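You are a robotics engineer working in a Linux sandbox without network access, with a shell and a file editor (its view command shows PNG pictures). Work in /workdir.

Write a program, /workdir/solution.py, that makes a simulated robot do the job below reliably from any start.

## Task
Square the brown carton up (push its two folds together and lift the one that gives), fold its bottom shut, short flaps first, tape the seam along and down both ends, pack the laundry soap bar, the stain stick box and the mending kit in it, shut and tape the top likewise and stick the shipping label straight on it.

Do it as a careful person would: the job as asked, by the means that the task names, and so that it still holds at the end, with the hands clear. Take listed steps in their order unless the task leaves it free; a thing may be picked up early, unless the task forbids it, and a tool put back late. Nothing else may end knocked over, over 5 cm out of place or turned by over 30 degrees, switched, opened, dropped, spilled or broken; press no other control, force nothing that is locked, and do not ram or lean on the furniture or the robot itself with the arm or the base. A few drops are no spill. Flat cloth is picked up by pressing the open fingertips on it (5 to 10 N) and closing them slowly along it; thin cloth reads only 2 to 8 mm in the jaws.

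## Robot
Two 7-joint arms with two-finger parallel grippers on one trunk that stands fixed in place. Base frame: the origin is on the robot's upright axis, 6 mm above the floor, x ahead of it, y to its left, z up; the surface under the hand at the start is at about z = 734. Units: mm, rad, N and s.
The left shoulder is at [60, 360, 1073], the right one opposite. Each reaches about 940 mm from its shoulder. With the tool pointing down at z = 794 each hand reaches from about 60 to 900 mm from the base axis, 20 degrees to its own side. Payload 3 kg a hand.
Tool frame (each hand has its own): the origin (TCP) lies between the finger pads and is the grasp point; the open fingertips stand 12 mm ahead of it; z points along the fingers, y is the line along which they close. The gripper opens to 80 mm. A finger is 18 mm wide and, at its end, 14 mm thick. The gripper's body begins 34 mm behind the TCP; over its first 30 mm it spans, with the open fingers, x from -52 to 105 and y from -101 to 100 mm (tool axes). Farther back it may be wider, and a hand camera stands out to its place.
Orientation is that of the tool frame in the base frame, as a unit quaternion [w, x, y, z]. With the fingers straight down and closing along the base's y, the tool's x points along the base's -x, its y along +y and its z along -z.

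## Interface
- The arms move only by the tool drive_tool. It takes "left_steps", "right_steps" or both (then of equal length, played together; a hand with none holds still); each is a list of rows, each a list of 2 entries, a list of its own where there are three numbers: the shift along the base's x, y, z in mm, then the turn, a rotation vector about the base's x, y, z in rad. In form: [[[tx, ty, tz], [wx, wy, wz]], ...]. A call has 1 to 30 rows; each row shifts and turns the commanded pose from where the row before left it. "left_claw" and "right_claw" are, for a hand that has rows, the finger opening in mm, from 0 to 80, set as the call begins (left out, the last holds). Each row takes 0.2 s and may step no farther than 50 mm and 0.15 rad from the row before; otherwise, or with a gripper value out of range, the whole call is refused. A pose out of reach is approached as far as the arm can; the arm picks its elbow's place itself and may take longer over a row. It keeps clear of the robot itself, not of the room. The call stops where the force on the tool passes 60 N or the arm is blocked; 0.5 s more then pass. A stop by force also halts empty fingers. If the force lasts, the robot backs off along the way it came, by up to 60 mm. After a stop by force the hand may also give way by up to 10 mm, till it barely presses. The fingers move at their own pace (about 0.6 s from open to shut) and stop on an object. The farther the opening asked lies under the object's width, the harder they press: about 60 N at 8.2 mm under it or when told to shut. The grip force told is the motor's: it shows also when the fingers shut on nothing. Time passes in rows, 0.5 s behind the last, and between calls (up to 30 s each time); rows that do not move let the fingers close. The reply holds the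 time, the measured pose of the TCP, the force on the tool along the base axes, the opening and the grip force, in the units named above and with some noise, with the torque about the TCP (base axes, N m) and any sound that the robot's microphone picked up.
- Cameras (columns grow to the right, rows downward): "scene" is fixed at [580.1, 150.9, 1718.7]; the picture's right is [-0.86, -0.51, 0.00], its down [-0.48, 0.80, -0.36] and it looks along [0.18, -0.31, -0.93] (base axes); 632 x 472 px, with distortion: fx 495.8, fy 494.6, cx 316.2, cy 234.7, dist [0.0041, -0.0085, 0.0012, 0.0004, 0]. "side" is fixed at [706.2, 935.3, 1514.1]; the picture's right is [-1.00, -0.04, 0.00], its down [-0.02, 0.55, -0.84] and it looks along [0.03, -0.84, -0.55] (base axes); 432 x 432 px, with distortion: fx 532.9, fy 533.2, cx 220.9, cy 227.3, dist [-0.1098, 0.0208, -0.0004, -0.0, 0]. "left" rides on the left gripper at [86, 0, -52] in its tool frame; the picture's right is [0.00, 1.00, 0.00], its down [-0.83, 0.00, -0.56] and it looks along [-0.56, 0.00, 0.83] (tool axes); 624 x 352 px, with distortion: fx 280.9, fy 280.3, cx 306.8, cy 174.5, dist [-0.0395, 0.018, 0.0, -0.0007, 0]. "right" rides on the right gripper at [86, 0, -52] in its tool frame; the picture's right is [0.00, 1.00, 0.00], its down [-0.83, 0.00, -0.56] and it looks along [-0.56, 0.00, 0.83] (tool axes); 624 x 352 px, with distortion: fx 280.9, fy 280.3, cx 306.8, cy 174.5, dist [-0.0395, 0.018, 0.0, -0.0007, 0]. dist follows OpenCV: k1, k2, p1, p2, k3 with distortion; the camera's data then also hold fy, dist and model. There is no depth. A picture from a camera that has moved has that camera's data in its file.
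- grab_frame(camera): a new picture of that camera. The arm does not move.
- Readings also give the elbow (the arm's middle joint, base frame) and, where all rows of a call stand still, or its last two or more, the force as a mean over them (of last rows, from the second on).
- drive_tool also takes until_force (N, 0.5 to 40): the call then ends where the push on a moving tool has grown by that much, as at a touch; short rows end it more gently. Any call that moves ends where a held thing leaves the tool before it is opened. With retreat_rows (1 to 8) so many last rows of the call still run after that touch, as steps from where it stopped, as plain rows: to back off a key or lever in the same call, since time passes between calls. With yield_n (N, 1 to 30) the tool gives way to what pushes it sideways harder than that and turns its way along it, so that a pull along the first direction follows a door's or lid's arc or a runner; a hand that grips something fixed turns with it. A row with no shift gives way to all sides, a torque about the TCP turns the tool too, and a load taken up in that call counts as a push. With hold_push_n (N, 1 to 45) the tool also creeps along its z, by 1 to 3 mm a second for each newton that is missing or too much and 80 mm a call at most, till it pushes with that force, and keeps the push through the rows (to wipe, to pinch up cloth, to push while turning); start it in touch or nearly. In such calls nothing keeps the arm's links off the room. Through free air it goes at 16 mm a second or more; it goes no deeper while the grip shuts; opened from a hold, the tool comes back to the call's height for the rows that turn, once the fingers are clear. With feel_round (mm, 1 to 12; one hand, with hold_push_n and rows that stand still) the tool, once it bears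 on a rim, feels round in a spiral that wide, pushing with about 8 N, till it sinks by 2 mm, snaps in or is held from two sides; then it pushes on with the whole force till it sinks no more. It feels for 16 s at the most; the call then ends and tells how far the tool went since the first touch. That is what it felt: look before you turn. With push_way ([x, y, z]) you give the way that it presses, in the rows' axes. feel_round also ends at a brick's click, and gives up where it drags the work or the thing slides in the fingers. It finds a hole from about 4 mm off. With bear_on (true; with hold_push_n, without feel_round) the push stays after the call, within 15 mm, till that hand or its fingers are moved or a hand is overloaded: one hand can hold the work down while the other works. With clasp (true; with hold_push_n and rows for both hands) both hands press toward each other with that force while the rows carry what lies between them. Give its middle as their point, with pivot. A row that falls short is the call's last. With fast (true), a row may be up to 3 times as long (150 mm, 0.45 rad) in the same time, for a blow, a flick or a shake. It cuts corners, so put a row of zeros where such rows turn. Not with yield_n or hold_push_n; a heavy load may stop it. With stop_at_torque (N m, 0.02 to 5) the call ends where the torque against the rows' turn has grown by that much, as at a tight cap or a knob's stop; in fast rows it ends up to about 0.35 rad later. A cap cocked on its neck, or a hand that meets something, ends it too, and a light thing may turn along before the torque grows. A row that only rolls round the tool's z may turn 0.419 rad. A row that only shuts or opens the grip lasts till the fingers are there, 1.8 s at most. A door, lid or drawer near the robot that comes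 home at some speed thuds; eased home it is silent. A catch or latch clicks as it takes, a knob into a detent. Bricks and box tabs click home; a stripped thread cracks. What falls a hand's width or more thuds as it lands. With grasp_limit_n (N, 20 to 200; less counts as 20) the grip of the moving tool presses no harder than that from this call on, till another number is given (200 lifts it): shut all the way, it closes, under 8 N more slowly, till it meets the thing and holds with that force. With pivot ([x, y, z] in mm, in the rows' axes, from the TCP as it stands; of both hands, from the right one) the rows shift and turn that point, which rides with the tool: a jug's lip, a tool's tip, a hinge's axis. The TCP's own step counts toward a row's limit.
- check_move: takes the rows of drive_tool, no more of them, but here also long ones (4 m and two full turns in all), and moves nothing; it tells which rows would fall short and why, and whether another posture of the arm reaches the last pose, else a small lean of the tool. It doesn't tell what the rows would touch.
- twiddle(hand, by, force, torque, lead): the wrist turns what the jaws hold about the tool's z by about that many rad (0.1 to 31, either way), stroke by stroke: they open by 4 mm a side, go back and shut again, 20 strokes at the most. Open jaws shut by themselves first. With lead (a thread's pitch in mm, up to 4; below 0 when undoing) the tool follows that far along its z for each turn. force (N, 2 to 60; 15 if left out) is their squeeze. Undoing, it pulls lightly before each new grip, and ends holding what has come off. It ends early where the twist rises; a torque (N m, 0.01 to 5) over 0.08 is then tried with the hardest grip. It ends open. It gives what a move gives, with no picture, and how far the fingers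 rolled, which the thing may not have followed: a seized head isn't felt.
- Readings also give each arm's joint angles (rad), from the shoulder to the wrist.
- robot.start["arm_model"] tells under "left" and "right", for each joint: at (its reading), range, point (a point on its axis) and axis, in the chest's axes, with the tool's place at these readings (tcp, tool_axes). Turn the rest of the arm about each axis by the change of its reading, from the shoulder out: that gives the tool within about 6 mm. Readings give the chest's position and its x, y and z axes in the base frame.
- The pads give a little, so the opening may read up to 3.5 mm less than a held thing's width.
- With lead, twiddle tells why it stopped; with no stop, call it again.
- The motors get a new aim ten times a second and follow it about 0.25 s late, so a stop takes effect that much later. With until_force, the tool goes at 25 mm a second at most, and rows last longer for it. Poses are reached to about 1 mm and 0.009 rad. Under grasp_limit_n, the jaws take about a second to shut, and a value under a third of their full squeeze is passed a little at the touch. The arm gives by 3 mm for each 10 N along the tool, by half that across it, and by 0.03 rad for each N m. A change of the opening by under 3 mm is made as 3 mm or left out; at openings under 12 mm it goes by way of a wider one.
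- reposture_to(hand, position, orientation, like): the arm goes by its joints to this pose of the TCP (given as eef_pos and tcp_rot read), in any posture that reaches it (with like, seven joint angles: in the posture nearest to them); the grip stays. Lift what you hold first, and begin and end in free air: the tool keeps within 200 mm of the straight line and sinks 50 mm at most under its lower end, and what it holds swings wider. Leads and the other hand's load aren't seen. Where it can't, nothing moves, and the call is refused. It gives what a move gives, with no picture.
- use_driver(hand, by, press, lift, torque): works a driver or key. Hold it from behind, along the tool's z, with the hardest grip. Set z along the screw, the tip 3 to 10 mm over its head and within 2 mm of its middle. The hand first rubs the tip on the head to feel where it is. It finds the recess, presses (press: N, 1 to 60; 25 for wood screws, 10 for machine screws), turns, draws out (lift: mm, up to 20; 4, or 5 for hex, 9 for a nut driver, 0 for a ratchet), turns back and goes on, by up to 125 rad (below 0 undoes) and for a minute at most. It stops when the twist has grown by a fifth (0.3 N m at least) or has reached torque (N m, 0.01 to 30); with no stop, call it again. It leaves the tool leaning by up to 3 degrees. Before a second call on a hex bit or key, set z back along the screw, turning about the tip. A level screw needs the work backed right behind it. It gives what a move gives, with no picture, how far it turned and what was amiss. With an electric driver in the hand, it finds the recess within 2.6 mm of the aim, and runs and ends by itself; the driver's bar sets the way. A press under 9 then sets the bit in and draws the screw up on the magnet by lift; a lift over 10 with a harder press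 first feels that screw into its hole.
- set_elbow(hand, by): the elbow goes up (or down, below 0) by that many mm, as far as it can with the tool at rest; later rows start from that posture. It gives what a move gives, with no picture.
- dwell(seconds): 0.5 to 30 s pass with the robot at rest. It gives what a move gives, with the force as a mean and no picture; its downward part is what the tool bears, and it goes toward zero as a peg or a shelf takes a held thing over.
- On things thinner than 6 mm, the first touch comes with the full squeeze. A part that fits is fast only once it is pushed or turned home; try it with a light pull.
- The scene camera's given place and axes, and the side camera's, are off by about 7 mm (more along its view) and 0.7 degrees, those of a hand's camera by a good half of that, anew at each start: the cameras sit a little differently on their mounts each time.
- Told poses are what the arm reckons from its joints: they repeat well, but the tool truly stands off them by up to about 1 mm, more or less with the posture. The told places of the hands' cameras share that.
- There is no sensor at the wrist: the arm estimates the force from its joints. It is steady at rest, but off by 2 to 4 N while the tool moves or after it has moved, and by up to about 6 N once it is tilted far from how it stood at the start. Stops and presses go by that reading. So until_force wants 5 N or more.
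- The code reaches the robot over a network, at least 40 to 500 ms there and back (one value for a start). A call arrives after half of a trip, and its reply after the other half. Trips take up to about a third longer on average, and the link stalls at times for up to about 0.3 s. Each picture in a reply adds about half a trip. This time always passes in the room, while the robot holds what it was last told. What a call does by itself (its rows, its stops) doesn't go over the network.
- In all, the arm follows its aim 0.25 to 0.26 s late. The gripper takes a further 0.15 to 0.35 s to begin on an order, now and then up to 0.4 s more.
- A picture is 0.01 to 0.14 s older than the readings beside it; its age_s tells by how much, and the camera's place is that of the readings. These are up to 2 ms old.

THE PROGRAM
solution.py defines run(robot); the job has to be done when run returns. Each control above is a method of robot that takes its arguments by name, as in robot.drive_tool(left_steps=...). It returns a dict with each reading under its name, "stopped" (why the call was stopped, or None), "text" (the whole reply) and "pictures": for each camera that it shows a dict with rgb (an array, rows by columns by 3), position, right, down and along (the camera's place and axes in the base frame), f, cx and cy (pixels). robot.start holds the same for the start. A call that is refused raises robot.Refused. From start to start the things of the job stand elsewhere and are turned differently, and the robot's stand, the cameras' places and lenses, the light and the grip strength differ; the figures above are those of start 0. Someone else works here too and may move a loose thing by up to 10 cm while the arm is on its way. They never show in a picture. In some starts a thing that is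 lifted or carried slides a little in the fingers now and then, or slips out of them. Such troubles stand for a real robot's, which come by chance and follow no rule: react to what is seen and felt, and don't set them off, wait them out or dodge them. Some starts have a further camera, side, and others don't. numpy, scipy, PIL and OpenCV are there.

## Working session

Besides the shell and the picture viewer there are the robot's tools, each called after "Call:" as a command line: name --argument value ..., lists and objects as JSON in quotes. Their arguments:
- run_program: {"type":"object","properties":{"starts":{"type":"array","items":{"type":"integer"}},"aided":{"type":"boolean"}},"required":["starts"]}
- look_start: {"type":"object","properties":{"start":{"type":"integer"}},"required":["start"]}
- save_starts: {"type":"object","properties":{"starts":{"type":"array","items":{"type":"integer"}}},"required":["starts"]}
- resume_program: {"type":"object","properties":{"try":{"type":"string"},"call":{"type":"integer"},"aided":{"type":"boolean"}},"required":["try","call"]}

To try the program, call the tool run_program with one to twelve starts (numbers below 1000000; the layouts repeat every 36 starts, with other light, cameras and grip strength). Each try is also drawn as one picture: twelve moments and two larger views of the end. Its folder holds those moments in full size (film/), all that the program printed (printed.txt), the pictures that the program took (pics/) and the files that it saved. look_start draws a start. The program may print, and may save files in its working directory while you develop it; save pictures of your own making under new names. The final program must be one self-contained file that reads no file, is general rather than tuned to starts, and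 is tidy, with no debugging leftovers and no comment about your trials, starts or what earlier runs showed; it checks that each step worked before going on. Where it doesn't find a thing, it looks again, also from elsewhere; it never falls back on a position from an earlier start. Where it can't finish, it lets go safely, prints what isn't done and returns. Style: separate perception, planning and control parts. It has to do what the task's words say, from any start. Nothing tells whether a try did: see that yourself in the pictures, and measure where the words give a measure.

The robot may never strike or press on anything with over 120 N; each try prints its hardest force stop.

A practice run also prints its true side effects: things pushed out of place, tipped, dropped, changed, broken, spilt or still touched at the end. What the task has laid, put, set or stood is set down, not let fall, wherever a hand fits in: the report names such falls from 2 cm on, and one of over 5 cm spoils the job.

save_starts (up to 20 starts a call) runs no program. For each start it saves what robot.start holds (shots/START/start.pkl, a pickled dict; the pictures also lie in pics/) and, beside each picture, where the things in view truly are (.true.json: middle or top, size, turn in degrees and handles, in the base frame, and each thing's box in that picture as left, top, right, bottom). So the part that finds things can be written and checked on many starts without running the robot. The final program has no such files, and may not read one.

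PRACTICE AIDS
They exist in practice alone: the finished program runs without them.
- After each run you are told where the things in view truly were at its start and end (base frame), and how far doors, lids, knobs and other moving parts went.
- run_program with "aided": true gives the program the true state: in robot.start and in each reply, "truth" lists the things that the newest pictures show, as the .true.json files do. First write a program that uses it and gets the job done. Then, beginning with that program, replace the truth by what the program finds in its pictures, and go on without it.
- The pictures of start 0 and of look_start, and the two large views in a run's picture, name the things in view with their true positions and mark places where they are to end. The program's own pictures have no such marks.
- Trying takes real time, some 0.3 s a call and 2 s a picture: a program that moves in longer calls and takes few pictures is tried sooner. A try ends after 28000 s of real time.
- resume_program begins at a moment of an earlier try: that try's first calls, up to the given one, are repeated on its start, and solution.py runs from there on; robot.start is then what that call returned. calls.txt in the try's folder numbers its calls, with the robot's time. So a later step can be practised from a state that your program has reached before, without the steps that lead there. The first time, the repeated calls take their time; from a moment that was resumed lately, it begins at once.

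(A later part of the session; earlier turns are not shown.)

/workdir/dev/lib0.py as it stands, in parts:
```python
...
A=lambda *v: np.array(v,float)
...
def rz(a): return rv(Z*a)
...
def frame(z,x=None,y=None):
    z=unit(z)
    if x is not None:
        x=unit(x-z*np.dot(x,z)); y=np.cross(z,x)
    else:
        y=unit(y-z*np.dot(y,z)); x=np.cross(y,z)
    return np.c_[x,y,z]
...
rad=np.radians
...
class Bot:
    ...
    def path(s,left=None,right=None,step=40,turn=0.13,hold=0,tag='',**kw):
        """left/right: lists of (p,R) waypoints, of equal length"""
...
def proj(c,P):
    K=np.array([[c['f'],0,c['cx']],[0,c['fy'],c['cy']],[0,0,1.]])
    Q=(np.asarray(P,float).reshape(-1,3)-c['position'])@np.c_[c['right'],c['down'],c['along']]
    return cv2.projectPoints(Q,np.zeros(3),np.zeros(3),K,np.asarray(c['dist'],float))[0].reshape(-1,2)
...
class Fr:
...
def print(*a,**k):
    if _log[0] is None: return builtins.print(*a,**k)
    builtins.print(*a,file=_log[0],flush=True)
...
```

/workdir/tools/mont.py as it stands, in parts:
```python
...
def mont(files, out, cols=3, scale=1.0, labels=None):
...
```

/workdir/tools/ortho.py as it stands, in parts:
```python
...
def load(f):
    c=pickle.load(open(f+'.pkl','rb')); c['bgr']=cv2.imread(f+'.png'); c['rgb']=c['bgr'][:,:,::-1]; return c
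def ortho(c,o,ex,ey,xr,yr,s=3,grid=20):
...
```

```bash
cd /workdir
python3 - <<'E'
import json,glob,pickle,numpy as np,collections
D=collections.defaultdict(collections.Counter)
for s in range(36):
    T={}
    for f in glob.glob(f'shots/{s}/pics/*.true.json'):
        d=json.load(open(f)); d=d.get('things',d) if isinstance(d,dict) else d
        for t in d: T[t['name']]=t
    z=T['brown carton']['centre'][2]-2
    for n,t in T.items():
        c=t.get('centre') or t.get('top')
        D[n][(tuple(t.get('size',())),t.get('tilt'),t.get('now'),c[2]-z)]+=1
for n in D: print(n,dict(D[n]))
print(T['brown carton'])
P=[]
for s in range(36):
    st=pickle.load(open(f'shots/{s}/start.pkl','rb')); P.append(st['left_eef_pos']+st['right_eef_pos']+st['left_tcp_rot']+st['chest position'])
P=np.array(P); print(P.min(0),P.max(0)); print([k for k in st], st['text'][-300:])
E
```

```text
brown carton {((240.0, 101.0, 4.0), 0, None, 2.0): 36}
laundry soap bar {((95.0, 50.0, 34.0), 0, None, 18.0): 8, ((95.0, 50.0, 34.0), 0, None, 17.0): 28}
brown carton inside {((228.0, 158.0), None, None, 89.0): 32, ((228.0, 158.0), None, None, 88.0): 4}
stain stick box {((100.0, 36.0, 36.0), 0, None, 19.0): 8, ((100.0, 36.0, 36.0), 0, None, 18.0): 28}
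mending kit {((85.0, 52.0, 28.0), 0, None, 15.0): 8, ((85.0, 52.0, 28.0), 0, None, 14.0): 28}
shipping label {((76.0, 114.0, 0.0), 0, None, 76.0): 17, ((76.0, 114.0, 0.0), 0, None, 75.0): 19}
brown carton back bottom flap {((), None, 0.0, 12.0): 33, ((), None, 0.0, 11.0): 3}
brown carton front bottom flap {((), None, 0.0, 2.0): 36}
brown carton left bottom flap {((), None, 0.0, 9.0): 31, ((), None, 0.0, 8.0): 2}
brown carton back wall {((), None, 178.0, 12.0): 32, ((), None, 178.0, 11.0): 3}
brown carton left wall {((), None, 2.0, 9.0): 33, ((), None, 2.0, 8.0): 3}
brown carton back top flap {((), None, 0.0, 12.0): 28, ((), None, 0.0, 11.0): 3}
brown carton front top flap {((), None, 0.0, 2.0): 25}
brown carton right wall {((), None, 2.0, 5.0): 19}
brown carton right top flap {((), None, -0.0, 5.0): 9}
brown carton right bottom flap {((), None, -0.0, 5.0): 26}
brown carton left top flap {((), None, 0.0, 9.0): 19, ((), None, 0.0, 8.0): 2}
label feeder {((120.0, 118.0, 75.0), 0, None, 38.0): 22, ((120.0, 118.0, 75.0), 0, None, 37.0): 2}
blue tape gun {((307.0, 125.0, 58.0), 0, None, 29.0): 5, ((307.0, 125.0, 58.0), 0, None, 30.0): 4}
{'name': 'brown carton', 'centre': [661.0, -124.0, 741.0], 'size': [240.0, 101.0, 4.0], 'yaw': -84.0, 'tilt': 0, 'foot_top_z': [739.0, 743.0], 'box': [-11, 58, 172, 142]}
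[ 3.7490e+02  4.6200e+01  9.8270e+02  3.8630e+02 -3.6590e+02  9.8530e+02
 -2.0000e-03 -1.0000e-03  1.0000e+00 -1.0000e-03 -2.0000e-01 -2.0000e-01
  1.0728e+03] [ 6.6350e+02  6.3800e+02  1.0897e+03  6.7150e+02 -1.0820e+02  1.0907e+03
  1.0000e-03  1.0000e-03  1.0000e+00  1.0000e-03  2.0000e-01  2.0000e-01
  1.0731e+03]
['stopped', 'text', 'time', 'left_eef_pos', 'left_tcp_rot', 'left_force', 'left_moment', 'left_finger_gap', 'left_grasp_force', 'left_joint angles', 'left_elbow', 'right_eef_pos', 'right_tcp_rot', 'right_force', 'right_moment', 'right_finger_gap', 'right_grasp_force', 'right_joint angles', 'right_elbow', 'chest position', 'chest axes', 'pictures', 'arm_model'] , 0.0, 0.0]
right_moment: [0.0, 0.0, 0.0]
right_finger_gap: 80.0
right_grasp_force: 0.1
right_joint angles: [0.14, -0.271, 0.127, 2.599, 0.047, 0.812, 0.23]
right_elbow: [53.0, -350.1, 1399.1]
chest position: [-0.2, -0.1, 1072.9]
chest axes: [[1.0, 0.0002, 0.0], [-0.0002, 1.0, 0.0], [0.0, 0.0, 1.0]]
```

```bash
cd /workdir && cat > tools/data.py <<'E'
import json,glob,pickle,numpy as np
def start(s):
    T={}
    for f in glob.glob(f'/workdir/shots/{s}/pics/*.true.json'):
        d=json.load(open(f)); d=d.get('things',d) if isinstance(d,dict) else d
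        for t in d: T[t['name']]=t
    return pickle.load(open(f'/workdir/shots/{s}/start.pkl','rb')),T
E
cat > /tmp/c1.py <<'E'
import sys; sys.path[:0]=['/workdir/tools','/workdir/dev']
from lib0 import *; from data import *
import collections
D=collections.defaultdict(list)
for s in range(36):
    st,T=start(s); c=T['brown carton']; z=c['centre'][2]-2; W=Fr(A(*c['centre'][:2],z),rz(rad(c['yaw']+90)))
    for h in('left','right'):
        p=st['pictures'][h]; hsv=cv2.cvtColor(cv2.GaussianBlur(p['rgb'].astype('f4')/255,(0,0),.8),cv2.COLOR_RGB2HSV)
        def take(n,P):
            uv=proj(p,P).round().astype(int); ok=(uv[:,0]>0)&(uv[:,0]<623)&(uv[:,1]>0)&(uv[:,1]<240)
            if ok.sum()>40:
                v=hsv[uv[ok,1],uv[ok,0]]; D[n].append(np.r_[np.percentile(v[:,0],[15,50,85]),np.percentile(v[:,1],[15,50,85])*100,np.median(v[:,2])*100])
        r=np.random.rand(200,2)*2-1
        take('carton',[W(120*a,-85+190*b,10) for a,b in r])
        take('table',[W(190+20*a,-85+150*b,0) for a,b in r]+[W(100*a,480+40*b,0) for a,b in r])
        for n in('laundry soap bar','stain stick box','mending kit','shipping label'):
            t=T[n]; G=Fr(A(*t['centre']),rz(rad(t['yaw']))); S=A(*t['size'])/2
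            take(n,[G(S[0]*.8*a,S[1]*.6*b,S[2]*np.random.uniform(-.7,.7)) for a,b in r])
        v=hsv[335:345,130:150].reshape(-1,3); D['finger'].append(np.r_[np.percentile(v[:,0],[15,50,85]),np.percentile(v[:,1],[15,50,85])*100,np.median(v[:,2])*100])
for n,v in D.items():
    v=np.array(v); print(n,len(v)); print('  ',v.min(0).round(),np.median(v,0).round(),v.max(0).round())
E
python3 /tmp/c1.py; cat > /tmp/c2.py <<'E'
import sys; sys.path[:0]=['/workdir/tools','/workdir/dev']
from ortho import *; from data import *; from mont import mont
st,T=start(7); c=T['brown carton']; z=c['centre'][2]-2; W=Fr(A(*c['centre'][:2],z),rz(rad(c['yaw']+90)))
a=ortho(st['pictures']['right'],W(0,0,11),-W.R[:,1],-W.R[:,0],(-140,310),(-150,150),s=1.8,grid=0)
c=load('/workdir/runs/015_start2/g0') if glob.glob('/workdir/runs/015_start2/g0*') else load(glob.glob('/workdir/runs/*/g0.pkl')[0][:-4])
mont([a,cv2.resize(c['bgr'],None,fx=1.3,fy=1.3)],'/workdir/v/a.png',2)
E
python3 /tmp/c2.py
```

```text
carton 66
   [25. 26. 28. 37. 39. 41. 50.] [33. 34. 35. 50. 52. 53. 66.] [45. 46. 49. 62. 64. 65. 90.]
table 58
   [67. 69. 71. 11. 12. 12. 40.] [ 94.  98. 103.  21.  22.  23.  60.] [157. 159. 162.  36.  37.  38.  79.]
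laundry soap bar 64
   [29. 40. 42.  6. 19. 32. 30.] [42. 52. 54. 41. 52. 69. 87.] [ 61.  71. 110.  62.  77.  87.  99.]
stain stick box 52
   [ 81. 106. 137.   0.   3.  11.  25.] [155. 163. 171.  19.  29.  43.  75.] [190. 192. 193.  35.  51.  71.  99.]
finger 72
   [ 6. 11. 19.  1.  1.  1. 16.] [ 76.  88. 111.   8.  10.  12.  58.] [325. 330. 335.  25.  30.  54.  79.]
mending kit 64
   [ 26.  65. 249.   0.   3.  13.  28.] [284. 291. 298.  14.  22.  34.  73.] [320. 336. 342.  30.  37.  63.  99.]
shipping label 24
   [ 4. 10. 26.  0.  0.  1. 75.] [ 54.  66. 204.   4.   4.   6.  93.] [349. 354. 357.  19.  20.  21. 100.]
```

View /workdir/v/a.png

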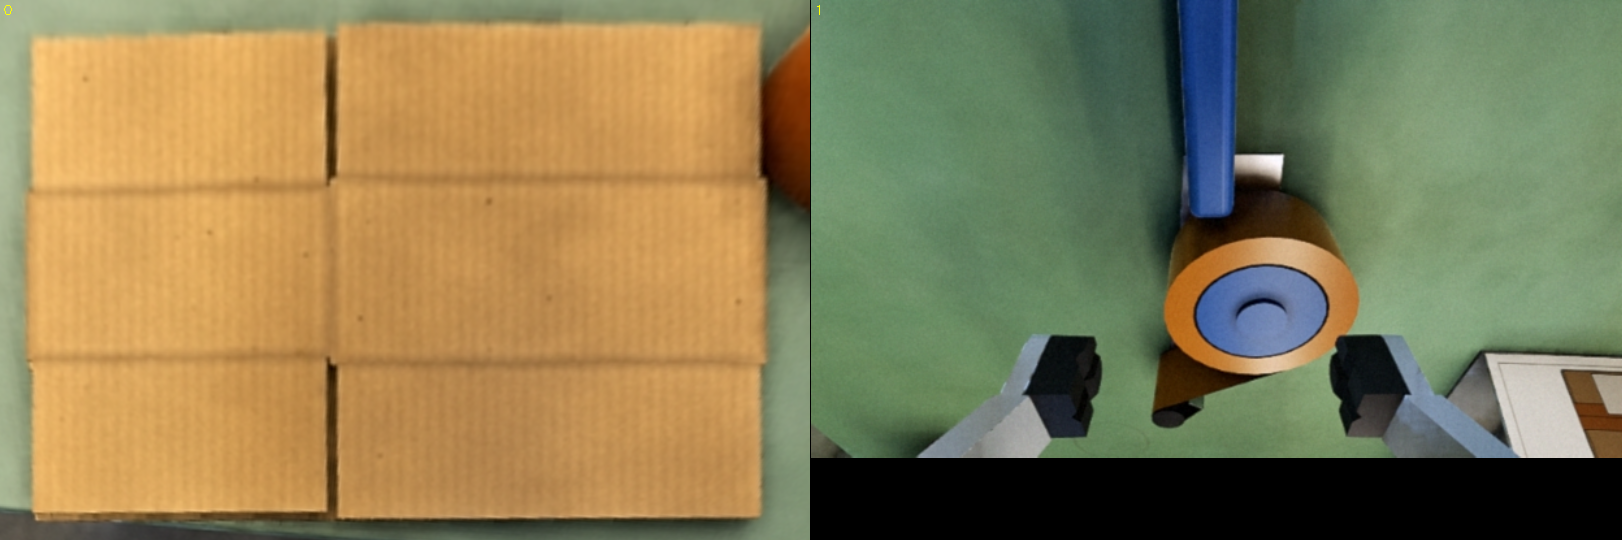

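```bash
cd /workdir && mkdir -p src && cat > src/00_head.py <<'E'
"""Erect a flat carton, tape its bottom, pack three goods, tape its top and label it.

Parts: measures, perception (hand cameras), planning (reach and clearance),
control (arm motion) and the job itself. Units are mm, N, s and rad; angles
in tables of poses are degrees.
"""
import itertools
from collections import namedtuple

import cv2
import numpy as np
from scipy.optimize import least_squares
from scipy.spatial.transform import Rotation

X, Y, Z = np.eye(3)
HANDS = ("left", "right")
SIDE = {"left": 1, "right": -1}
rad = np.radians


class Failure(Exception):
    """A step of the job cannot be done."""


def vec(*values):
    return np.array(values, float)


def unit(v):
    return np.asarray(v, float) / np.linalg.norm(v)


def turn(rotvec):
    return cv2.Rodrigues(np.asarray(rotvec, float))[0]


def rotvec(matrix):
    return Rotation.from_matrix(matrix).as_rotvec()


def wrap(angle, period=2 * np.pi):
    return (angle + period / 2) % period - period / 2


def axes(z, x):
    """The rotation with that z axis whose x axis is nearest to x."""
    z = unit(z)
    x = unit(x - z * np.dot(x, z))
    return np.c_[x, np.cross(z, x), z]


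class Pose:
    """A place p and a rotation R; calling it maps local points to its parent's frame."""

    def __init__(self, p, R=np.eye(3)):
        self.p, self.R = np.asarray(p, float), R

    def __call__(self, *point):
        return self.p + np.asarray(point[0] if len(point) == 1 else point, float) @ self.R.T

    def __matmul__(self, other):
        return Pose(self(other.p), self.R @ other.R)

    def __add__(self, shift):
        return Pose(self.p + shift, self.R)

    def local(self, point):
        return (np.asarray(point, float) - self.p) @ self.R

    def inverse(self):
        return Pose(-self.p @ self.R, self.R.T)

    def toward(self, other, part):
        return Pose(self.p + part * (other.p - self.p), turn(part * rotvec(other.R @ self.R.T)) @ self.R)

    @property
    def yaw(self):
        return np.arctan2(self.R[1, 0], self.R[0, 0])


def flat(x, y, z, yaw):
    return Pose((x, y, z), turn(Z * yaw))


def block(x, y, z):
    """The corners of the box with those three ranges."""
    return np.array(list(itertools.product(x, y, z)), float)


def drum(x, y, radius, heights):
    angles = np.linspace(0, 2 * np.pi, 28, endpoint=False)
    return np.array([(x + radius * np.cos(a), y + radius * np.sin(a), z) for a in angles for z in heights])


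# ----------------------------------------------------------------------------
# Measures of the hand and of the things
# ----------------------------------------------------------------------------

DOWN = axes(-Z, -X)
FINGERTIP = 12
CAMERA = Pose((86, 0, -52), np.c_[Y, unit((-.8275, 0, -.5615)), unit((-.5615, 0, .8275))])

SOAP, STICK, KIT = "laundry soap bar", "stain stick box", "mending kit"
GOODS = {SOAP: vec(95, 50, 34), STICK: vec(100, 36, 36), KIT: vec(85, 52, 28)}

# The standing carton's frame lies on the table under its middle, x along the seam.
HALF_LONG, HALF_WIDE, OPEN_HEIGHT, SHUT_HEIGHT, FLAP = 124, 89, 189, 105.5, 85
# The flat carton's frame lies under the middle of its lower long wall, y toward the left fold.
LEFT_FOLD, RIGHT_FOLD, HALF_TUBE = 120, -290, 136.5

# The gun's frame lies on the table under its middle, x toward its head.
GUN_GRASP, GUN_ROLLER, GUN_HUB = vec(-40, -18, 29), vec(141, -50, 29), vec(39, 9, 54)

# The label's frame lies on the table under its middle, x from its free end to the feeder.
LABEL_LONG, LABEL_WIDE, FEEDER_HEIGHT = 114, 76, 75

E
cat > /tmp/c3.py <<'E'
import sys; sys.path[:0]=['/workdir/tools','/workdir/dev']
from data import *; from mont import mont
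import cv2
def table_chroma(rgb):
    s=cv2.resize(rgb,None,fx=.25,fy=.25,interpolation=cv2.INTER_AREA).reshape(-1,3)+.02
    ab=np.log(s[:,[0,2]]/s[:,1:2]); ok=(ab.sum(1)<-.15)&(ab[:,0]<.03)&(s[:,1]>.2)&(s[:,1]<.98)
    return np.median(ab[ok],0),ok.mean()
ims=[];R=[]
for s in range(36):
    st,T=start(s)
    for h in('left','right'):
        rgb=st['pictures'][h]['rgb'].astype('f4')/255; ab,f=table_chroma(rgb); R.append([*ab,f])
        g=np.exp(np.array([-.11-ab[0],0,-.25-ab[1]],'f4')); b=cv2.GaussianBlur(rgb*g,(0,0),.8)
        H,S,V=cv2.split(cv2.cvtColor(b,cv2.COLOR_RGB2HSV))
        o=np.zeros(rgb.shape,np.uint8)+60
        for (lo,hi,sm),c in (((70,135,.1),(0,90,0)),((18,41,.33),(0,90,200)),((43,64,.36),(0,255,255)),((150,195,.27),(255,255,0)),((200,240,.35),(255,0,0)),((255,325,.17),(255,0,255))):
            o[(H>lo)&(H<hi)&(S>sm)&(V>.1)]=c
        o[(S<.13)&(V>.6)]=255
        if (s%2==0)==(h=='left'): ims.append(o)
mont(ims,'/workdir/v/a.png',6,.42); print(np.min(R,0),np.max(R,0))
E
python3 /tmp/c3.py
```

```text
[-0.28327984 -0.42922387  0.17679196] [-0.03875999 -0.06177453  0.77046911]
```

View /workdir/v/a.png

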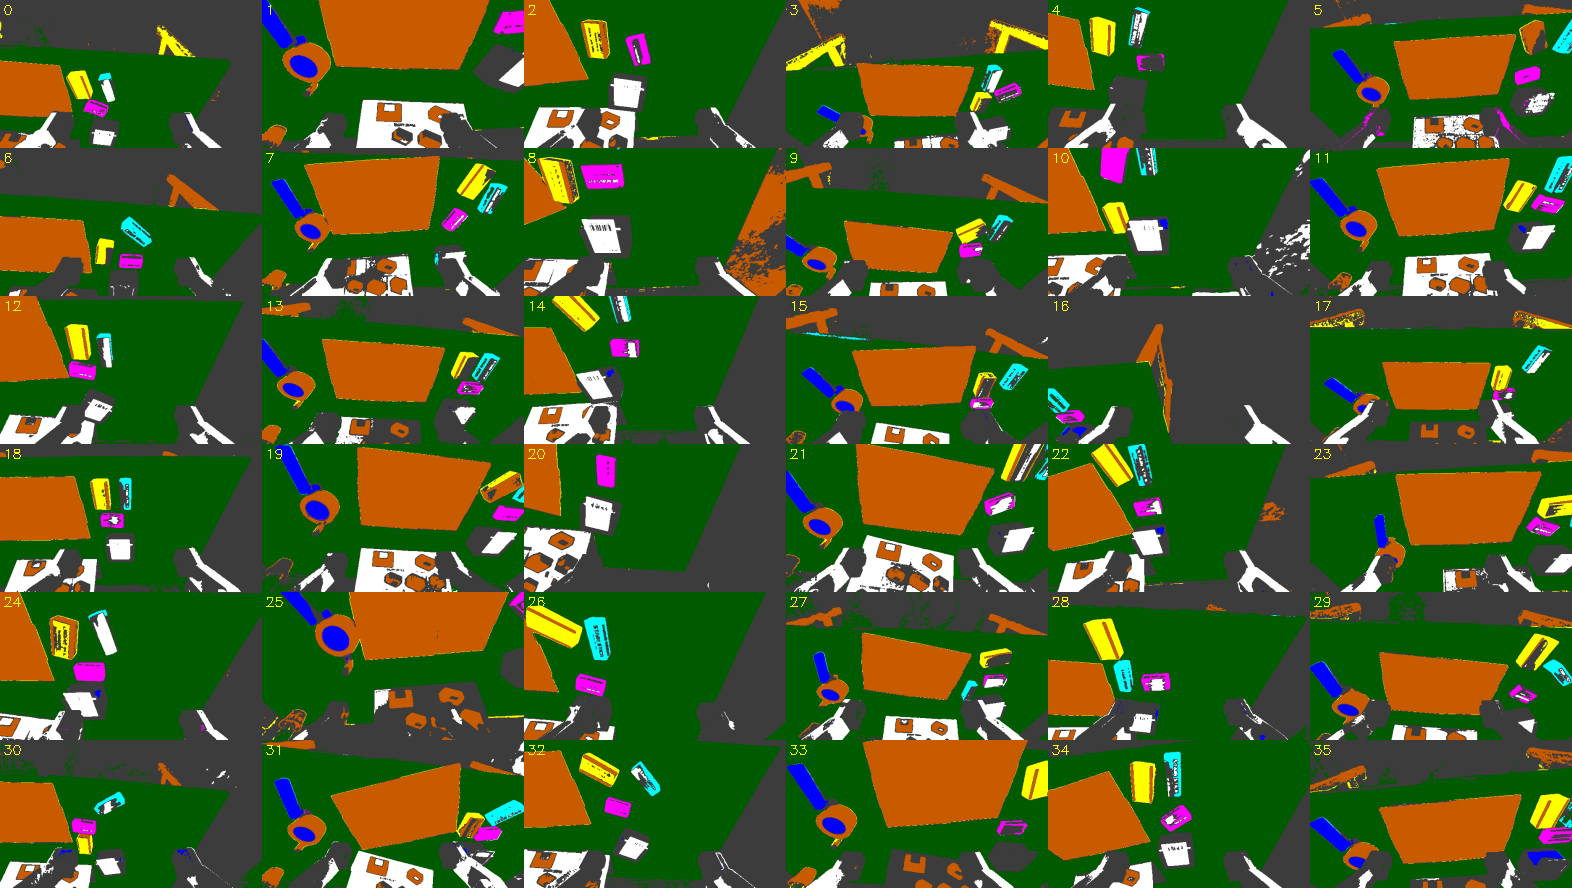

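```bash
cd /workdir && cat > src/10_vision.py <<'E'

# ----------------------------------------------------------------------------
# Perception: pictures, colours, and models fitted to outlines
# ----------------------------------------------------------------------------

TABLE_CHROMA = vec(-.11, -.25)
HUES = {"table": (68, 146, .09), "brown": (8, 42, .30), "yellow": (42, 64, .33),
        "teal": (152, 197, .25), "blue": (198, 245, .28), "purple": (255, 330, .15)}
EVIDENCE = {
    "card": (-.6, {"table": -1, "yellow": .3, "brown": 1}),
    "blue": (-1, {"blue": 1}),
    "roll": (-.3, {"table": -1, "brown": 1, "blue": .3}),
    "label": (-1, {"white": 1}),
    "feeder": (.3, {"table": -1, "brown": -1, "yellow": -1, "dark": 1}),
    SOAP: (-.4, {"table": -1, "pale": .5, "brown": -.05, "purple": -1, "teal": -1, "yellow": 1}),
    STICK: (-.2, {"table": -1, "pale": .5, "brown": -1, "yellow": -1, "purple": -1, "teal": 1}),
    KIT: (-.2, {"table": -1, "pale": .5, "brown": -1, "yellow": -1, "teal": -1, "purple": 1}),
}

Part = namedtuple("Part", "stuff corners")
Fit = namedtuple("Fit", "values support count")


class View:
    """A picture of a hand camera; mount is that camera's shared error estimate."""

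    def __init__(self, picture, mount, gap, chroma=None):
        self.raw = picture["rgb"].astype(np.float32) / 255
        self.told = Pose(picture["position"], np.c_[picture["right"], picture["down"], picture["along"]])
        self.focal = vec(picture["f"], picture.get("fy", picture["f"]))
        self.centre = vec(picture["cx"], picture["cy"])
        self.dist = vec(*picture.get("dist", [0] * 5))
        self.mount = mount
        self.chroma = self._table_chroma(chroma)
        red, blue = np.exp(TABLE_CHROMA - self.chroma)
        self.rgb = cv2.GaussianBlur(self.raw * np.float32([red, 1, blue]), (0, 0), .8)
        self.seen = self._beside_fingers(gap)
        self.colours = self._classify()
        self._evidence = {}

    def _table_chroma(self, earlier):
        small = cv2.resize(self.raw, None, fx=.25, fy=.25, interpolation=cv2.INTER_AREA).reshape(-1, 3) + .02
        chroma = np.log(small[:, [0, 2]] / small[:, 1:2])
        green = (chroma.sum(1) < -.15) & (chroma[:, 0] < .03) & (small[:, 1] > .2) & (small[:, 1] < .98)
        if green.mean() > .08:
            return np.median(chroma[green], 0)
        return TABLE_CHROMA if earlier is None else earlier

    def _beside_fingers(self, gap):
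        seen = np.ones(self.raw.shape[:2], np.uint8)
        for side in (1, -1):
            finger = np.r_[block((-15, 15), (-7, 21), [18]), block((-16, 16), (-6, 36), [-40])] + Y * gap / 2
            outline = self._to_pixels(CAMERA.local(finger * (1, side, 1)))
            cv2.fillConvexPoly(seen, cv2.convexHull(outline.astype(np.int32)), 0)
        return seen > 0

    def _classify(self):
        hue, saturation, value = cv2.split(cv2.cvtColor(self.rgb, cv2.COLOR_RGB2HSV))
        found = {name: (hue >= low) & (hue < high) & (saturation > least) & (value > .07)
                 for name, (low, high, least) in HUES.items()}
        level = np.median(value[found["table"]]) if found["table"].any() else .6
        found["lit table"] = found["table"] & (value > .55 * level)
        found["dark"] = ~found["table"] & (value < .35 * level)
        found["pale"] = (saturation < .33) & (value > np.where(found["table"], 1.35, .9) * level)
        white = (saturation < .22) & (value > np.where(found["table"], 1.3, .95) * level)
        found["white"] = cv2.morphologyEx(white.astype(np.uint8), cv2.MORPH_CLOSE, np.ones((3, 3))) > 0
        return {name: mask & self.seen for name, mask in found.items()}

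    def evidence(self, stuff):
        """For each pixel, from -1 to 1, how much it looks like that stuff."""
        if stuff not in self._evidence:
            other, weights = EVIDENCE[stuff]
            image = np.float32(other) * self.seen
            for colour, weight in weights.items():
                image[self.colours[colour]] = weight
            self._evidence[stuff] = image
        return self._evidence[stuff]

    @property
    def camera(self):
        return self.told @ Pose(self.mount[:3], turn(self.mount[3:]))

    def _to_pixels(self, points):
        x, y = np.clip(points[:, :2] / np.maximum(points[:, 2:], 1), -3, 3).T
        k1, k2, p1, p2, k3 = self.dist
        r = np.minimum(x * x + y * y, 2.2)
        gain = 1 + r * (k1 + r * (k2 + r * k3))
        bent = np.c_[x * gain + 2 * p1 * x * y + p2 * (r + 2 * x * x), y * gain + 2 * p2 * x * y + p1 * (r + 2 * y * y)]
        return bent * self.focal + self.centre

    def project(self, points):
        points = np.asarray(points, float)
        return self._to_pixels(self.camera.local(points.reshape(-1, 3))).reshape(*points.shape[:-1], 2)

    def on_level(self, pixel, z):
        """The point at height z that shows at that pixel."""
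        matrix = np.r_[np.c_[np.diag(self.focal), self.centre], [Z]]
        x, y = cv2.undistortPoints(np.float64([[pixel]]), matrix, self.dist).ravel()
        origin, ray = self.camera.p, self.camera.R @ (x, y, 1)
        return origin + ray * (z - origin[2]) / min(ray[2], -1e-3)

    def at(self, image, points):
        return sample(image, self.project(points))

    def blobs(self, colour, z, most=3):
        """Where the largest patches of a colour lie, if they are at height z."""
        mask = cv2.morphologyEx(self.colours[colour].astype(np.uint8), cv2.MORPH_OPEN, np.ones((3, 3)))
        _, _, stats, middles = cv2.connectedComponentsWithStats(cv2.dilate(mask, np.ones((5, 5))))
        order = 1 + np.argsort(-stats[1:, cv2.CC_STAT_AREA])[:most]
        return [self.on_level(middles[k], z) for k in order if stats[k, cv2.CC_STAT_AREA] > 90]


def sample(image, pixels):
    spots = np.float32(pixels).reshape(-1, pixels.shape[-2], 2)
    found = cv2.remap(np.float32(image), spots, None, cv2.INTER_LINEAR)
    return found.reshape(pixels.shape[:-1] + image.shape[2:])


def coverage(parts, views):
    """The evidence inside the parts' silhouettes, summed over the views."""
    total = 0.
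    for view, stuff in itertools.product(views, {part.stuff for part in parts}):
        image = view.evidence(stuff)
        outlines = [view.project(part.corners) for part in parts if part.stuff == stuff]
        low = np.clip(np.vstack(outlines).min(0), 0, image.shape[::-1]).astype(int)
        high = np.clip(np.vstack(outlines).max(0) + 1, 0, image.shape[::-1]).astype(int)
        window = image[low[1]:high[1], low[0]:high[0]]
        if window.size:
            mask = np.zeros(window.shape, np.uint8)
            for outline in outlines:
                cv2.fillConvexPoly(mask, cv2.convexHull(np.int32(8 * (outline - low))), 1, shift=3)
            total += cv2.mean(window, mask)[0] * cv2.countNonZero(mask)
    return total


def search(model, guesses, steps, views):
    """The model's values that cover the most evidence, climbing from the best guesses."""
    def score(values):
        return coverage(model(values), views)

    def climb(values):
        best = score(values)
        for scale in (1, .5, .25):
            moves = [sign * scale * move for move in np.diag(steps) if move.any() for sign in (1, -1)]
            for _ in range(20):
                scores = [score(values + move) for move in moves]
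                if max(scores) <= best:
                    break
                values, best = values + moves[int(np.argmax(scores))], max(scores)
        return values

    return max(map(climb, sorted(np.array(guesses, float), key=score, reverse=True)[:4]), key=score)


def silhouette(parts, view):
    """Points along the outline: their weights on the corners, pixels, outward normals and stuffs."""
    pixels = [view.project(part.corners) for part in parts]
    hulls = [cv2.convexHull(np.float32(p), returnPoints=False).ravel() for p in pixels]
    corners = np.vstack([part.corners for part in parts])
    pick = np.split(np.eye(len(corners)), np.cumsum([len(p) for p in pixels])[:-1])
    weights, ways, stuffs = [], [], []
    covered = {part.stuff: np.zeros(view.seen.shape, np.uint8) for part in parts}
    for part, spots, hull, rows in zip(parts, pixels, hulls, pick):
        first = len(weights)
        for a, b in zip(hull, np.roll(hull, -1)):
            count = int(np.clip(np.linalg.norm(spots[b] - spots[a]) / 5, 1, 60))
            for t in (np.arange(count) + .5) / count:
                weights.append((1 - t) * rows[a] + t * rows[b])
                ways.append(unit(part.corners[b] - part.corners[a]))
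                stuffs.append(part.stuff)
        outline = view.project(np.array(weights[first:]) @ corners)
        cv2.fillPoly(covered[part.stuff], [np.int32(8 * outline)], 1, shift=3)
    weights, stuffs = np.array(weights), np.array(stuffs)
    spots = view.project(weights @ corners)
    normals = (view.project(weights @ corners + ways) - spots) @ [[0, -1], [1, 0]]
    normals /= np.linalg.norm(normals, axis=1, keepdims=True) + 1e-9
    keep = sample(view.seen, spots[:, None] + vec(-4, 4)[:, None] * normals[:, None]).min(1) > .99
    for stuff, mask in covered.items():
        keep &= (stuffs != stuff) | (sample(mask, spots + 2.5 * normals) < .01)
    return weights[keep], spots[keep], normals[keep], stuffs[keep]


def find_edges(view, spots, normals, stuffs, reach):
    """Where the stuff ends along each normal, and whether it does so within reach pixels."""
    offsets = np.arange(-reach - 3.5, reach + 4)
    lines = spots[:, None] + offsets[:, None] * normals[:, None]
    profiles = np.zeros(lines.shape[:2])
    for stuff in set(stuffs):
        profiles[stuffs == stuff] = sample(view.evidence(stuff), lines[stuffs == stuff])
    drops = np.lib.stride_tricks.sliding_window_view(profiles, 8, 1) @ vec(1, 1, 1, 1, -1, -1, -1, -1) / 4
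    places = np.arange(-reach, reach + 1)
    best = np.argmax(drops - .2 * np.abs(places) / reach, 1)
    rough = spots + places[best, None] * normals
    colours = sample(view.raw, rough[:, None] + np.linspace(-2.5, 2.5, 21)[:, None] * normals[:, None])
    change = colours[:, :1] - colours[:, -1:]
    inside = np.sum((colours - colours[:, -1:]) * change, 2) / (np.sum(change ** 2, 2) + 1e-6)
    fine = 5.25 * (np.clip(inside, 0, 1).mean(1) - .5)
    return rough + fine[:, None] * normals, drops[np.arange(len(best)), best] > .7


def fit(model, values, spreads, views, reaches=(9, 5, 3)):
    """Fits the model's outline to the edges seen; spreads say how well the values are known."""
    prior = values = np.array(values, float)
    for reach in reaches:
        sightings, total = [], 0
        for view in views:
            weights, spots, normals, stuffs = silhouette(model(values), view)
            total += len(spots)
            if len(spots):
                edges, found = find_edges(view, spots, normals, stuffs, reach)
                sightings.append((view, weights[found], edges[found], normals[found]))

        def misfit(scaled):
            corners = np.vstack([part.corners for part in model(prior + scaled * spreads)])
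            gaps = [np.sum((view.project(w @ corners) - e) * n, 1) for view, w, e, n in sightings]
            return np.concatenate([scaled] + [np.sign(gap) * np.sqrt(np.log1p(gap ** 2)) for gap in gaps])

        solved = least_squares(misfit, (values - prior) / spreads, max_nfev=25)
        values = prior + solved.x * spreads
    close = int(np.sum(np.abs(solved.fun[len(values):]) < 1.2))
    return Fit(values, close / max(total, 1), close)


def placed(parts, values, table):
    pose = flat(values[0], values[1], table, values[2])
    return [Part(part.stuff, pose(part.corners)) for part in parts]


def good_parts(name):
    length, width, height = GOODS[name]
    return [Part(name, block((-length / 2, length / 2), (-width / 2, width / 2), (0, height)))]


def flat_carton_parts():
    def panel(half, left, right):
        return Part("card", np.array([(x, y, z + dz) for x in (-half, half) for y, z in (left, right) for dz in (-2, 2)]))

    return [panel(HALF_TUBE, (118, 2), (-118, 2)), panel(HALF_TUBE - 4, (-122, 2), (-288, 8)),
            panel(HALF_TUBE - 4, (118, 6), (-48, 12)), panel(HALF_TUBE, (-52, 12), (-288, 12)),
            panel(50.5, (LEFT_FOLD, 6), (-50, 12)), panel(50.5, (-50, 12), (RIGHT_FOLD, 12))]


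def tube_parts(angle):
    """The opened carton lying on a long wall, its end walls raised to that angle."""
    top = vec(0, -170 * np.cos(angle), 8 + 170 * np.sin(angle))
    long_walls = block((-HALF_TUBE, HALF_TUBE), (-120, 120), [0])
    end_walls = block((4 - HALF_TUBE, HALF_TUBE - 4), (-HALF_LONG, HALF_LONG), [2])
    return [Part("card", np.r_[long_walls, long_walls + top, end_walls, end_walls + top - 4 * Z])]


def standing_parts(height, skew, long_flaps=(), short_flaps=()):
    """The standing carton up to the height of its shut top, and its raised flaps (angles inward)."""
    shapes = [block((-HALF_LONG, HALF_LONG), (-HALF_WIDE, HALF_WIDE), (0, height - 4))]
    for side, angle in zip((1, -1), long_flaps):
        shapes.append(Pose((0, side * 87, height - 2), turn(X * side * angle))(block((-119, 119), (-2, 2), (0, FLAP))))
    for side, angle in zip((1, -1), short_flaps):
        shapes.append(Pose((side * 122, 0, height - 6), turn(-Y * side * angle))(block((-2, 2), (-83, 83), (0, FLAP))))
    return [Part("card", corners + skew * corners[:, 1:2] * X) for corners in shapes]


GUN_PARTS = [Part("blue", block((-153, -22), (-28, -8), (13, 45))), Part("blue", drum(*GUN_HUB[:2], 37, [GUN_HUB[2]])),
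             Part("roll", drum(*GUN_HUB[:2], 53.5, (5, 53)))]
LABEL_PART = Part("label", block((-LABEL_LONG / 2, LABEL_LONG / 2), (-LABEL_WIDE / 2, LABEL_WIDE / 2), [0]))
FEEDER_PARTS = [Part("label", LABEL_PART.corners + Z * FEEDER_HEIGHT),
                Part("feeder", block((-33, 85), (-60, 60), (0, FEEDER_HEIGHT)))]


def locate(parts, guesses, views, table, step=8., least=.45):
    """The pose on the table at which the parts match the views, or None."""
    def model(values):
        return placed(parts, values, table)

    if not len(guesses):
        return None
    size = np.ptp(np.vstack([part.corners for part in parts]), axis=0).max()
    rough = search(model, guesses, (step, step, 2 * step / size), views)
    found = fit(model, rough, vec(15, 15, .2), views)
    if found.support < least or found.count < 14 or coverage(model(found.values), views) <= 0:
        return None
    return flat(found.values[0], found.values[1], table, found.values[2])


def guesses_at(points, anchor, yaws):
    """Poses at which a thing's point anchor lies at one of the points."""
    return [(*(point - turn(Z * yaw) @ anchor)[:2], yaw) for point in points for yaw in rad(yaws)]


def find_flat_carton(views, table):
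    middles = [point for view in views for point in view.blobs("brown", table + 10, 2)]
    guesses = guesses_at(middles, Y * (LEFT_FOLD + RIGHT_FOLD) / 2, np.arange(-45, 46, 15))
    return locate(flat_carton_parts(), guesses, views, table, 20.)


def find_good(name, views, table):
    colour = {SOAP: "yellow", STICK: "teal", KIT: "purple"}[name]
    middles = [point for view in views for point in view.blobs(colour, table + 20)]
    return locate(good_parts(name), guesses_at(middles, 0 * X, np.arange(0, 180, 20)), views, table)


def find_gun(views, table):
    hubs = [point for view in views for point in view.blobs("blue", table + GUN_HUB[2])]
    return locate(GUN_PARTS, guesses_at(hubs, GUN_HUB, np.arange(-90, 91, 6)), views, table, least=.35)


def find_label(views, table):
    middles = [point for view in views for colour, height in (("white", FEEDER_HEIGHT), ("dark", 45))
               for point in view.blobs(colour, table + height, 5)]
    return locate(FEEDER_PARTS, guesses_at(middles, 0 * X, np.arange(-60, 61, 15)), views, table)


def ground_map(views, colour, points):
    """The share of the views seeing each point that show the colour there, and whether any sees it."""
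    seeing = sum(view.at(view.seen, points) for view in views)
    return sum(view.at(view.colours[colour], points) for view in views) / np.maximum(seeing, 1), seeing > .5


def strongest_line(points, normals_around=0.):
    """The line across x that most of the points lie on, as a pose at their middle with x as its normal."""
    def members(angle):
        depth = points[:, :2] @ (np.cos(angle), np.sin(angle))
        near = np.abs(depth[:, None] - depth) < 7
        return near[np.argmax(near.sum(1))]

    line = points[max(map(members, rad(np.arange(-45, 46))), key=np.sum)]
    slope = np.polyfit(line[:, 1], line[:, 0], 1)[0]
    ends = line[np.argsort(line[:, 1])[[0, -1]]]
    return flat(*ends.mean(0), -np.arctan(slope)), np.linalg.norm(ends[1] - ends[0])


def find_bounds(views, table):
    """The table's front edge and the foot of the board behind the work; None for one not seen."""
    grid = np.stack(np.meshgrid(np.arange(250, 1200, 4.), np.arange(-750, 500, 8.), [table]), -1)[:, :, 0]
    top, seen = ground_map(views, "lit table", grid)
    bare = seen & (ground_map(views, "table", grid)[0] < .2)
    white = ground_map(views, "white", grid)[0] + ground_map(views, "pale", grid)[0] > .5

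    def run(mask, first, last):
        return np.all([np.roll(mask, -k, 1) for k in range(first, last)], 0)

    starts = run(top > .3, 0, 5) & run(top <= .3, -1, 0) & run(bare, -16, -8)
    ends = run(top > .3, -8, -3) & run(~white, -1, 0) & run(white, 0, 2) & run(bare, 2, 30)
    edge, board = (strongest_line(grid[mask]) if mask.sum() > 12 else (None, 0) for mask in (starts, ends))
    return edge[0], board[0]
E
cat > tools/pv.py <<'E'
import sys,time; sys.path[:0]=['/workdir/tools']
from data import *; from mont import mont
for f in ('00_head','10_vision'): exec(open(f'/workdir/src/{f}.py').read())
np.set_printoptions(precision=1,suppress=True,linewidth=170)
def draw(v,models,im=None):
    if im is None: im=np.uint8(np.clip(v.raw*255,0,255))[:,:,::-1].copy()
    for parts in models:
        w,s,n,st=silhouette(parts,v)
        for p in s: cv2.circle(im,tuple(np.int32(p*8)),6,(0,0,255),-1,cv2.LINE_AA,3)
    return im
def at(parts,P): return [Part(p.stuff,P(p.corners)) for p in parts]
def err(P,t,off=0,per=np.pi):
    if P is None: return '  None  '
    if t is None: return f'({P.p[0]:.0f},{P.p[1]:.0f},{np.degrees(P.yaw):.0f})'
    return f"{P.p[0]-t['centre'][0]:+.0f},{P.p[1]-t['centre'][1]:+.0f},{np.degrees(wrap(P.yaw-rad(t['yaw']+off),per)):+.0f}"
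if __name__=='__main__':
  ims=[]
  for s in map(int,sys.argv[1:]):
    st,T=start(s); z=T['brown carton']['centre'][2]-2; t0=time.time()
    V=[View(st['pictures'][h],np.zeros(6),80) for h in HANDS]
    c=find_flat_carton(V,z); g={n:find_good(n,V,z) for n in GOODS}; G=find_gun(V,z); L=find_label(V,z); E,B=find_bounds(V,z)
    print(s,'C',err(c,T['brown carton'],90),*[n[:2]+' '+err(g[n],T[n]) for n in g],'G',err(G,T.get('blue tape gun')),'L',err(L,T['shipping label'],90),'E',err(E,None),'B',err(B,None),f'{time.time()-t0:.0f}s')
    M=[at(p,P) for p,P in [(flat_carton_parts(),c),(GUN_PARTS,G),(FEEDER_PARTS,L)]+[(good_parts(n),g[n]) for n in g]+[([Part('x',block((0,2),(-210,210),[0]))],P) for P in(E,B)] if P]
    ims+=[draw(v,M) for v in V]
  mont(ims[:8],'/workdir/v/a.png',2,1)
E
python3 tools/pv.py $(seq 0 35)
```

```text
0 C -2,+2,-0 la -1,-10,+1 st   None   me +7,+1,-0 G (753,-560,14) L +10,-14,-0 E (546,-10,-4) B (1030,-226,-15) 1s
1 C +0,+5,+0 la -0,+6,+1 st -0,+1,+0 me -3,+5,-0 G (647,-373,10) L -1,+9,-0 E (730,-102,-2) B (880,-22,-5) 1s
2 C -5,-1,-0 la -7,-3,+2 st   None   me -6,-5,-1 G (747,-486,3) L   None   E (750,-218,8) B (882,-62,-1) 1s
3 C +0,-1,+1 la   None   st +0,-5,-0 me -3,-4,+1 G   None   L -10,-3,-2 E (588,-262,5) B (1066,-150,9) 1s
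4 C   None   la   None   st   None   me   None   G (753,-657,23) L   None   E (774,-270,-6) B (934,-222,-5) 1s
5 C -7,-1,+1 la +3,+0,+0 st   None   me +0,-0,+3 G (715,-539,13) L -0,-5,+3 E (492,-190,3) B (964,-234,4) 1s
6 C +3,-1,-0 la +4,-3,+2 st -2,-2,-3 me +3,-4,-2 G -1,-1,-1 L +9,-3,+3 E (554,190,-4) B (1010,-238,-4) 1s
7 C -1,+6,+0 la +4,+2,+0 st   None   me +3,-3,-0 G (605,-580,5) L +12,-2,-2 E (692,-282,4) B (844,-314,7) 1s
8 C -5,+3,+0 la -3,-2,+2 st -6,+7,+2 me -2,-4,+0 G (657,-542,21) L +8,-5,-0 E (738,-74,24) B (922,-150,-2) 1s
9 C -4,+6,-0 la -5,-8,+0 st   None   me -4,-7,+0 G (761,-693,27) L +7,-9,-1 E (516,-198,-4) B (1024,-270,2) 1s
10 C +4,+2,+0 la -6,-3,-0 st -7,+1,+1 me   None   G (729,-567,11) L +4,-1,-0 E (514,-338,2) B (992,-262,2) 1s
11 C +1,+2,+0 la +1,+2,+1 st +1,+3,+0 me +1,+3,-0 G (659,-474,14) L +2,+4,+0 E (766,-238,5) B (906,-110,4) 1s
12 C -1,+2,+1 la -1,+0,+1 st -2,+1,+1 me -3,+1,-1 G +1,+10,+0 L +3,-4,+0 E (738,-198,5) B (966,-258,-7) 1s
13 C +3,-0,+1 la -2,+2,+0 st +6,+2,+0 me -4,+2,+1 G (660,-624,6) L -4,+1,+1 E (486,-174,-5) B (960,-270,-7) 1s
14 C -5,+3,+1 la +8,-2,-0 st +7,-1,+1 me +7,-2,+0 G (741,-639,20) L   None   E (894,-326,2) B (964,-278,6) 1s
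15 C +5,-4,-1 la +3,+2,-2 st   None   me +2,-4,-1 G (708,-602,23) L +0,-4,-1 E (522,-106,-7) B (994,-322,-17) 1s
16 C +1,-4,+0 la +2,-5,-0 st -2,-5,+0 me -1,-6,-1 G   None   L   None   E (550,-70,6) B   None   1s
17 C   None   la -5,-3,+1 st   None   me -2,-4,+0 G   None   L   None   E (450,-274,-0) B (972,-226,9) 1s
18 C -7,-8,+0 la -3,-7,-0 st -6,-5,-0 me -5,-7,+0 G -7,+1,+2 L -7,-6,+1 E (822,-358,2) B (960,-226,1) 1s
19 C -1,-2,+1 la -1,-4,+1 st -1,-3,-1 me +1,-4,-1 G +1,+4,-0 L +5,-3,+0 E (816,-298,-5) B (964,-254,-4) 1s
20 C +3,+3,+1 la +4,+3,+0 st   None   me +1,-7,-0 G (621,-568,-7) L -0,-8,-1 E (800,-182,-19) B (880,-234,-3) 1s
21 C -4,+1,+0 la -5,-2,-0 st   None   me -2,+0,-0 G (659,-647,7) L -2,-1,+0 E (756,-298,-9) B (854,-298,-20) 1s
22 C -5,+1,+1 la -5,+1,-0 st -4,-4,+3 me -5,-2,+1 G   None   L -5,-3,-1 E (792,-138,16) B (906,-198,12) 1s
23 C +3,+5,+0 la +3,+4,+1 st -8,+1,+2 me +4,+6,-0 G +2,-5,-5 L   None   E (882,-178,0) B (1060,-102,5) 1s
24 C +7,+5,-1 la +4,-4,-2 st   None   me +4,-4,+0 G (770,-629,5) L   None   E (718,-306,-2) B (938,-282,-15) 1s
25 C +4,-0,-0 la   None   st -2,-5,-2 me -1,-3,+0 G -1,+3,-2 L -1,-2,-1 E (784,-94,7) B (940,-134,6) 1s
26 C -1,-4,+0 la -2,-9,-1 st -3,-8,+0 me +1,-2,-0 G -1,-6,+0 L +11,-2,-1 E (806,-182,-8) B (1012,-138,-8) 1s
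27 C -5,-0,-0 la +2,-14,+0 st +4,-16,-1 me +2,-12,+2 G (718,-623,-14) L +6,-12,-1 E (826,-278,-11) B   None   1s
28 C -2,-1,-0 la -1,+3,-0 st -3,+2,-0 me -3,+3,-1 G (689,-558,-8) L +7,-0,-0 E (868,-110,-4) B (964,-242,1) 1s
29 C -1,+2,+0 la -1,+1,-1 st -0,-0,+1 me -1,+0,-1 G (708,-603,-0) L +1,-1,-1 E (454,-230,-2) B (966,-266,-9) 1s
30 C +3,-2,+1 la   None   st -3,-8,+0 me -3,-8,-1 G   None   L -2,-9,-2 E (568,-18,-4) B (1020,-222,-4) 1s
31 C -2,+0,+0 la -1,-3,+0 st -2,-1,+1 me -1,+0,+1 G (550,-672,-8) L -0,-1,+1 E (686,-290,16) B (818,-354,-23) 1s
32 C +3,-1,+0 la +2,-5,+0 st -3,-4,-1 me -1,-5,-2 G (728,-503,8) L -1,-5,-1 E (834,-310,5) B (992,-218,-7) 1s
33 C +1,-1,+0 la   None   st   None   me -0,-8,+0 G -3,-4,-1 L   None   E (732,-374,8) B (906,-298,-15) 1s
34 C -2,-1,-0 la -1,+3,-0 st -2,-1,+0 me -2,+0,-0 G   None   L +8,+1,+0 E (836,-130,17) B (964,-138,17) 1s
35 C +3,+2,-0 la +3,+2,-1 st   None   me +3,+1,+0 G (730,-552,18) L +2,+0,-0 E (484,-258,6) B   None   1s
```

```bash
cd /workdir
head -22 runs/014_start2/log.txt 2>/dev/null | cut -c1-170 || true; ls runs/014_start2 | head -20; head -22 runs/014_start2/printed.txt | cut -c1-170
```

```text
      [553.0, -148.0, 869.0] -81.0 90 lb=68 rb=69 bw=92 lw=88 rw=88
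[3]  t=192.0 |l 634,-12,918 e -0.4,-0.2,1.8 F -0.3,0.1,2.1 g80 |r 673,-256,917 e 0.4,0.2,0.9 F -1.0,-0.6,6.0 g80 
      [552.0, -148.0, 869.0] -81.0 90 lb=109 rb=110 bw=92 lw=88 rw=88
[4]  t=194.2 |l 632,-8,909 e -1.2,-1.7,1.7 F 0.3,-3.2,1.1 g80 |r 674,-260,909 e 0.4,2.1,1.7 F -1.9,2.5,4.6 g80 
      [552.0, -147.0, 869.0] -81.0 90 lb=124 rb=123 bw=92 lw=88 rw=88
[5]  t=195.9 |l 632,-4,903 e -0.9,-1.1,2.2 F -0.5,-3.1,2.3 g80 |r 674,-265,902 e 0.2,0.9,1.3 F -1.3,2.3,5.0 g80 
      [552.0, -147.0, 869.0] -81.0 90 lb=134 rb=133 bw=92 lw=88 rw=88
[6]  t=197.7 |l 631,0,898 e -0.8,-1.3,2.2 F 0.0,-3.5,2.8 g80 |r 675,-269,897 e 0.5,1.0,1.6 F -2.7,2.4,7.0 g80 
      [552.0, -147.0, 869.0] -81.0 90 lb=144 rb=143 bw=92 lw=88 rw=88
[7]  t=199.4 |l 630,6,894 e -0.6,-1.4,2.1 F -0.5,-4.4,2.7 g80 |r 676,-274,893 e 0.5,1.1,1.4 F -1.4,2.5,5.8 g80 
      [552.0, -147.0, 869.0] -81.0 90 lb=154 rb=152 bw=92 lw=88 rw=88
[8]  t=202.4 |l 632,-1,950 e -0.4,0.4,0.7 F 0.5,-0.9,-1.2 g80 |r 675,-268,949 e 0.4,-1.0,0.3 F -1.8,0.3,0.7 g80 
      [551.0, -146.0, 869.0] -81.0 90 lb=87 rb=86 bw=92 lw=88 rw=88
[9]  t=207.4 |l 630,6,892 e -0.5,-0.6,1.1 F -0.3,-3.8,1.2 g80 |r 676,-275,893 e 0.8,0.6,1.5 F -3.5,3.8,5.1 g80 
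      [551.0, -147.0, 869.0] -81.0 90 lb=156 rb=153 bw=93 lw=87 rw=87
[11]  t=240.9 |l 632,-0,949 e -0.4,0.6,0.1 F -0.3,-1.0,-1.1 g80 |r 675,-268,949 e 0.9,-0.9,0.1 F -2.5,-1.5,-0.1 g80 
      [551.0, -145.0, 869.0] -82.0 90 lb=97 rb=97 bw=92 lw=88 rw=88
[12]  t=242.8 |l 614,111,1085 e -0.4,0.9,0.3 F 0.4,-1.6,-1.0 g80 |r 692,-378,1085 e -0.1,-0.3,0.2 F -1.7,-1.2,1.9 g80 
      [551.0, -145.0, 869.0] -82.0 90 lb=97 rb=97 bw=92 lw=88 rw=88
      [551.0, -145.0, 869.0] -82.0 90 lb=97 rb=97 bw=92 lw=88 rw=88
[15]  t=247.1 |l 550,-149,991 e -0.6,-0.2,0.9 F 0.4,-0.1,-1.5 g59 
[16]  t=251.5 |l 550,-148,990 e -0.5,0.6,0.1 F -0.8,-0.9,-2.0 g3 
a_sc.pkl
a_sc.png
a_sd.pkl
a_sd.png
b_sc.pkl
b_sc.png
b_sd.pkl
b_sd.png
c_sc.pkl
c_sc.png
c_sd.pkl
c_sd.png
calls.txt
d_sc.pkl
d_sc.png
d_sd.pkl
d_sd.png
film
film.png
log.txt
```

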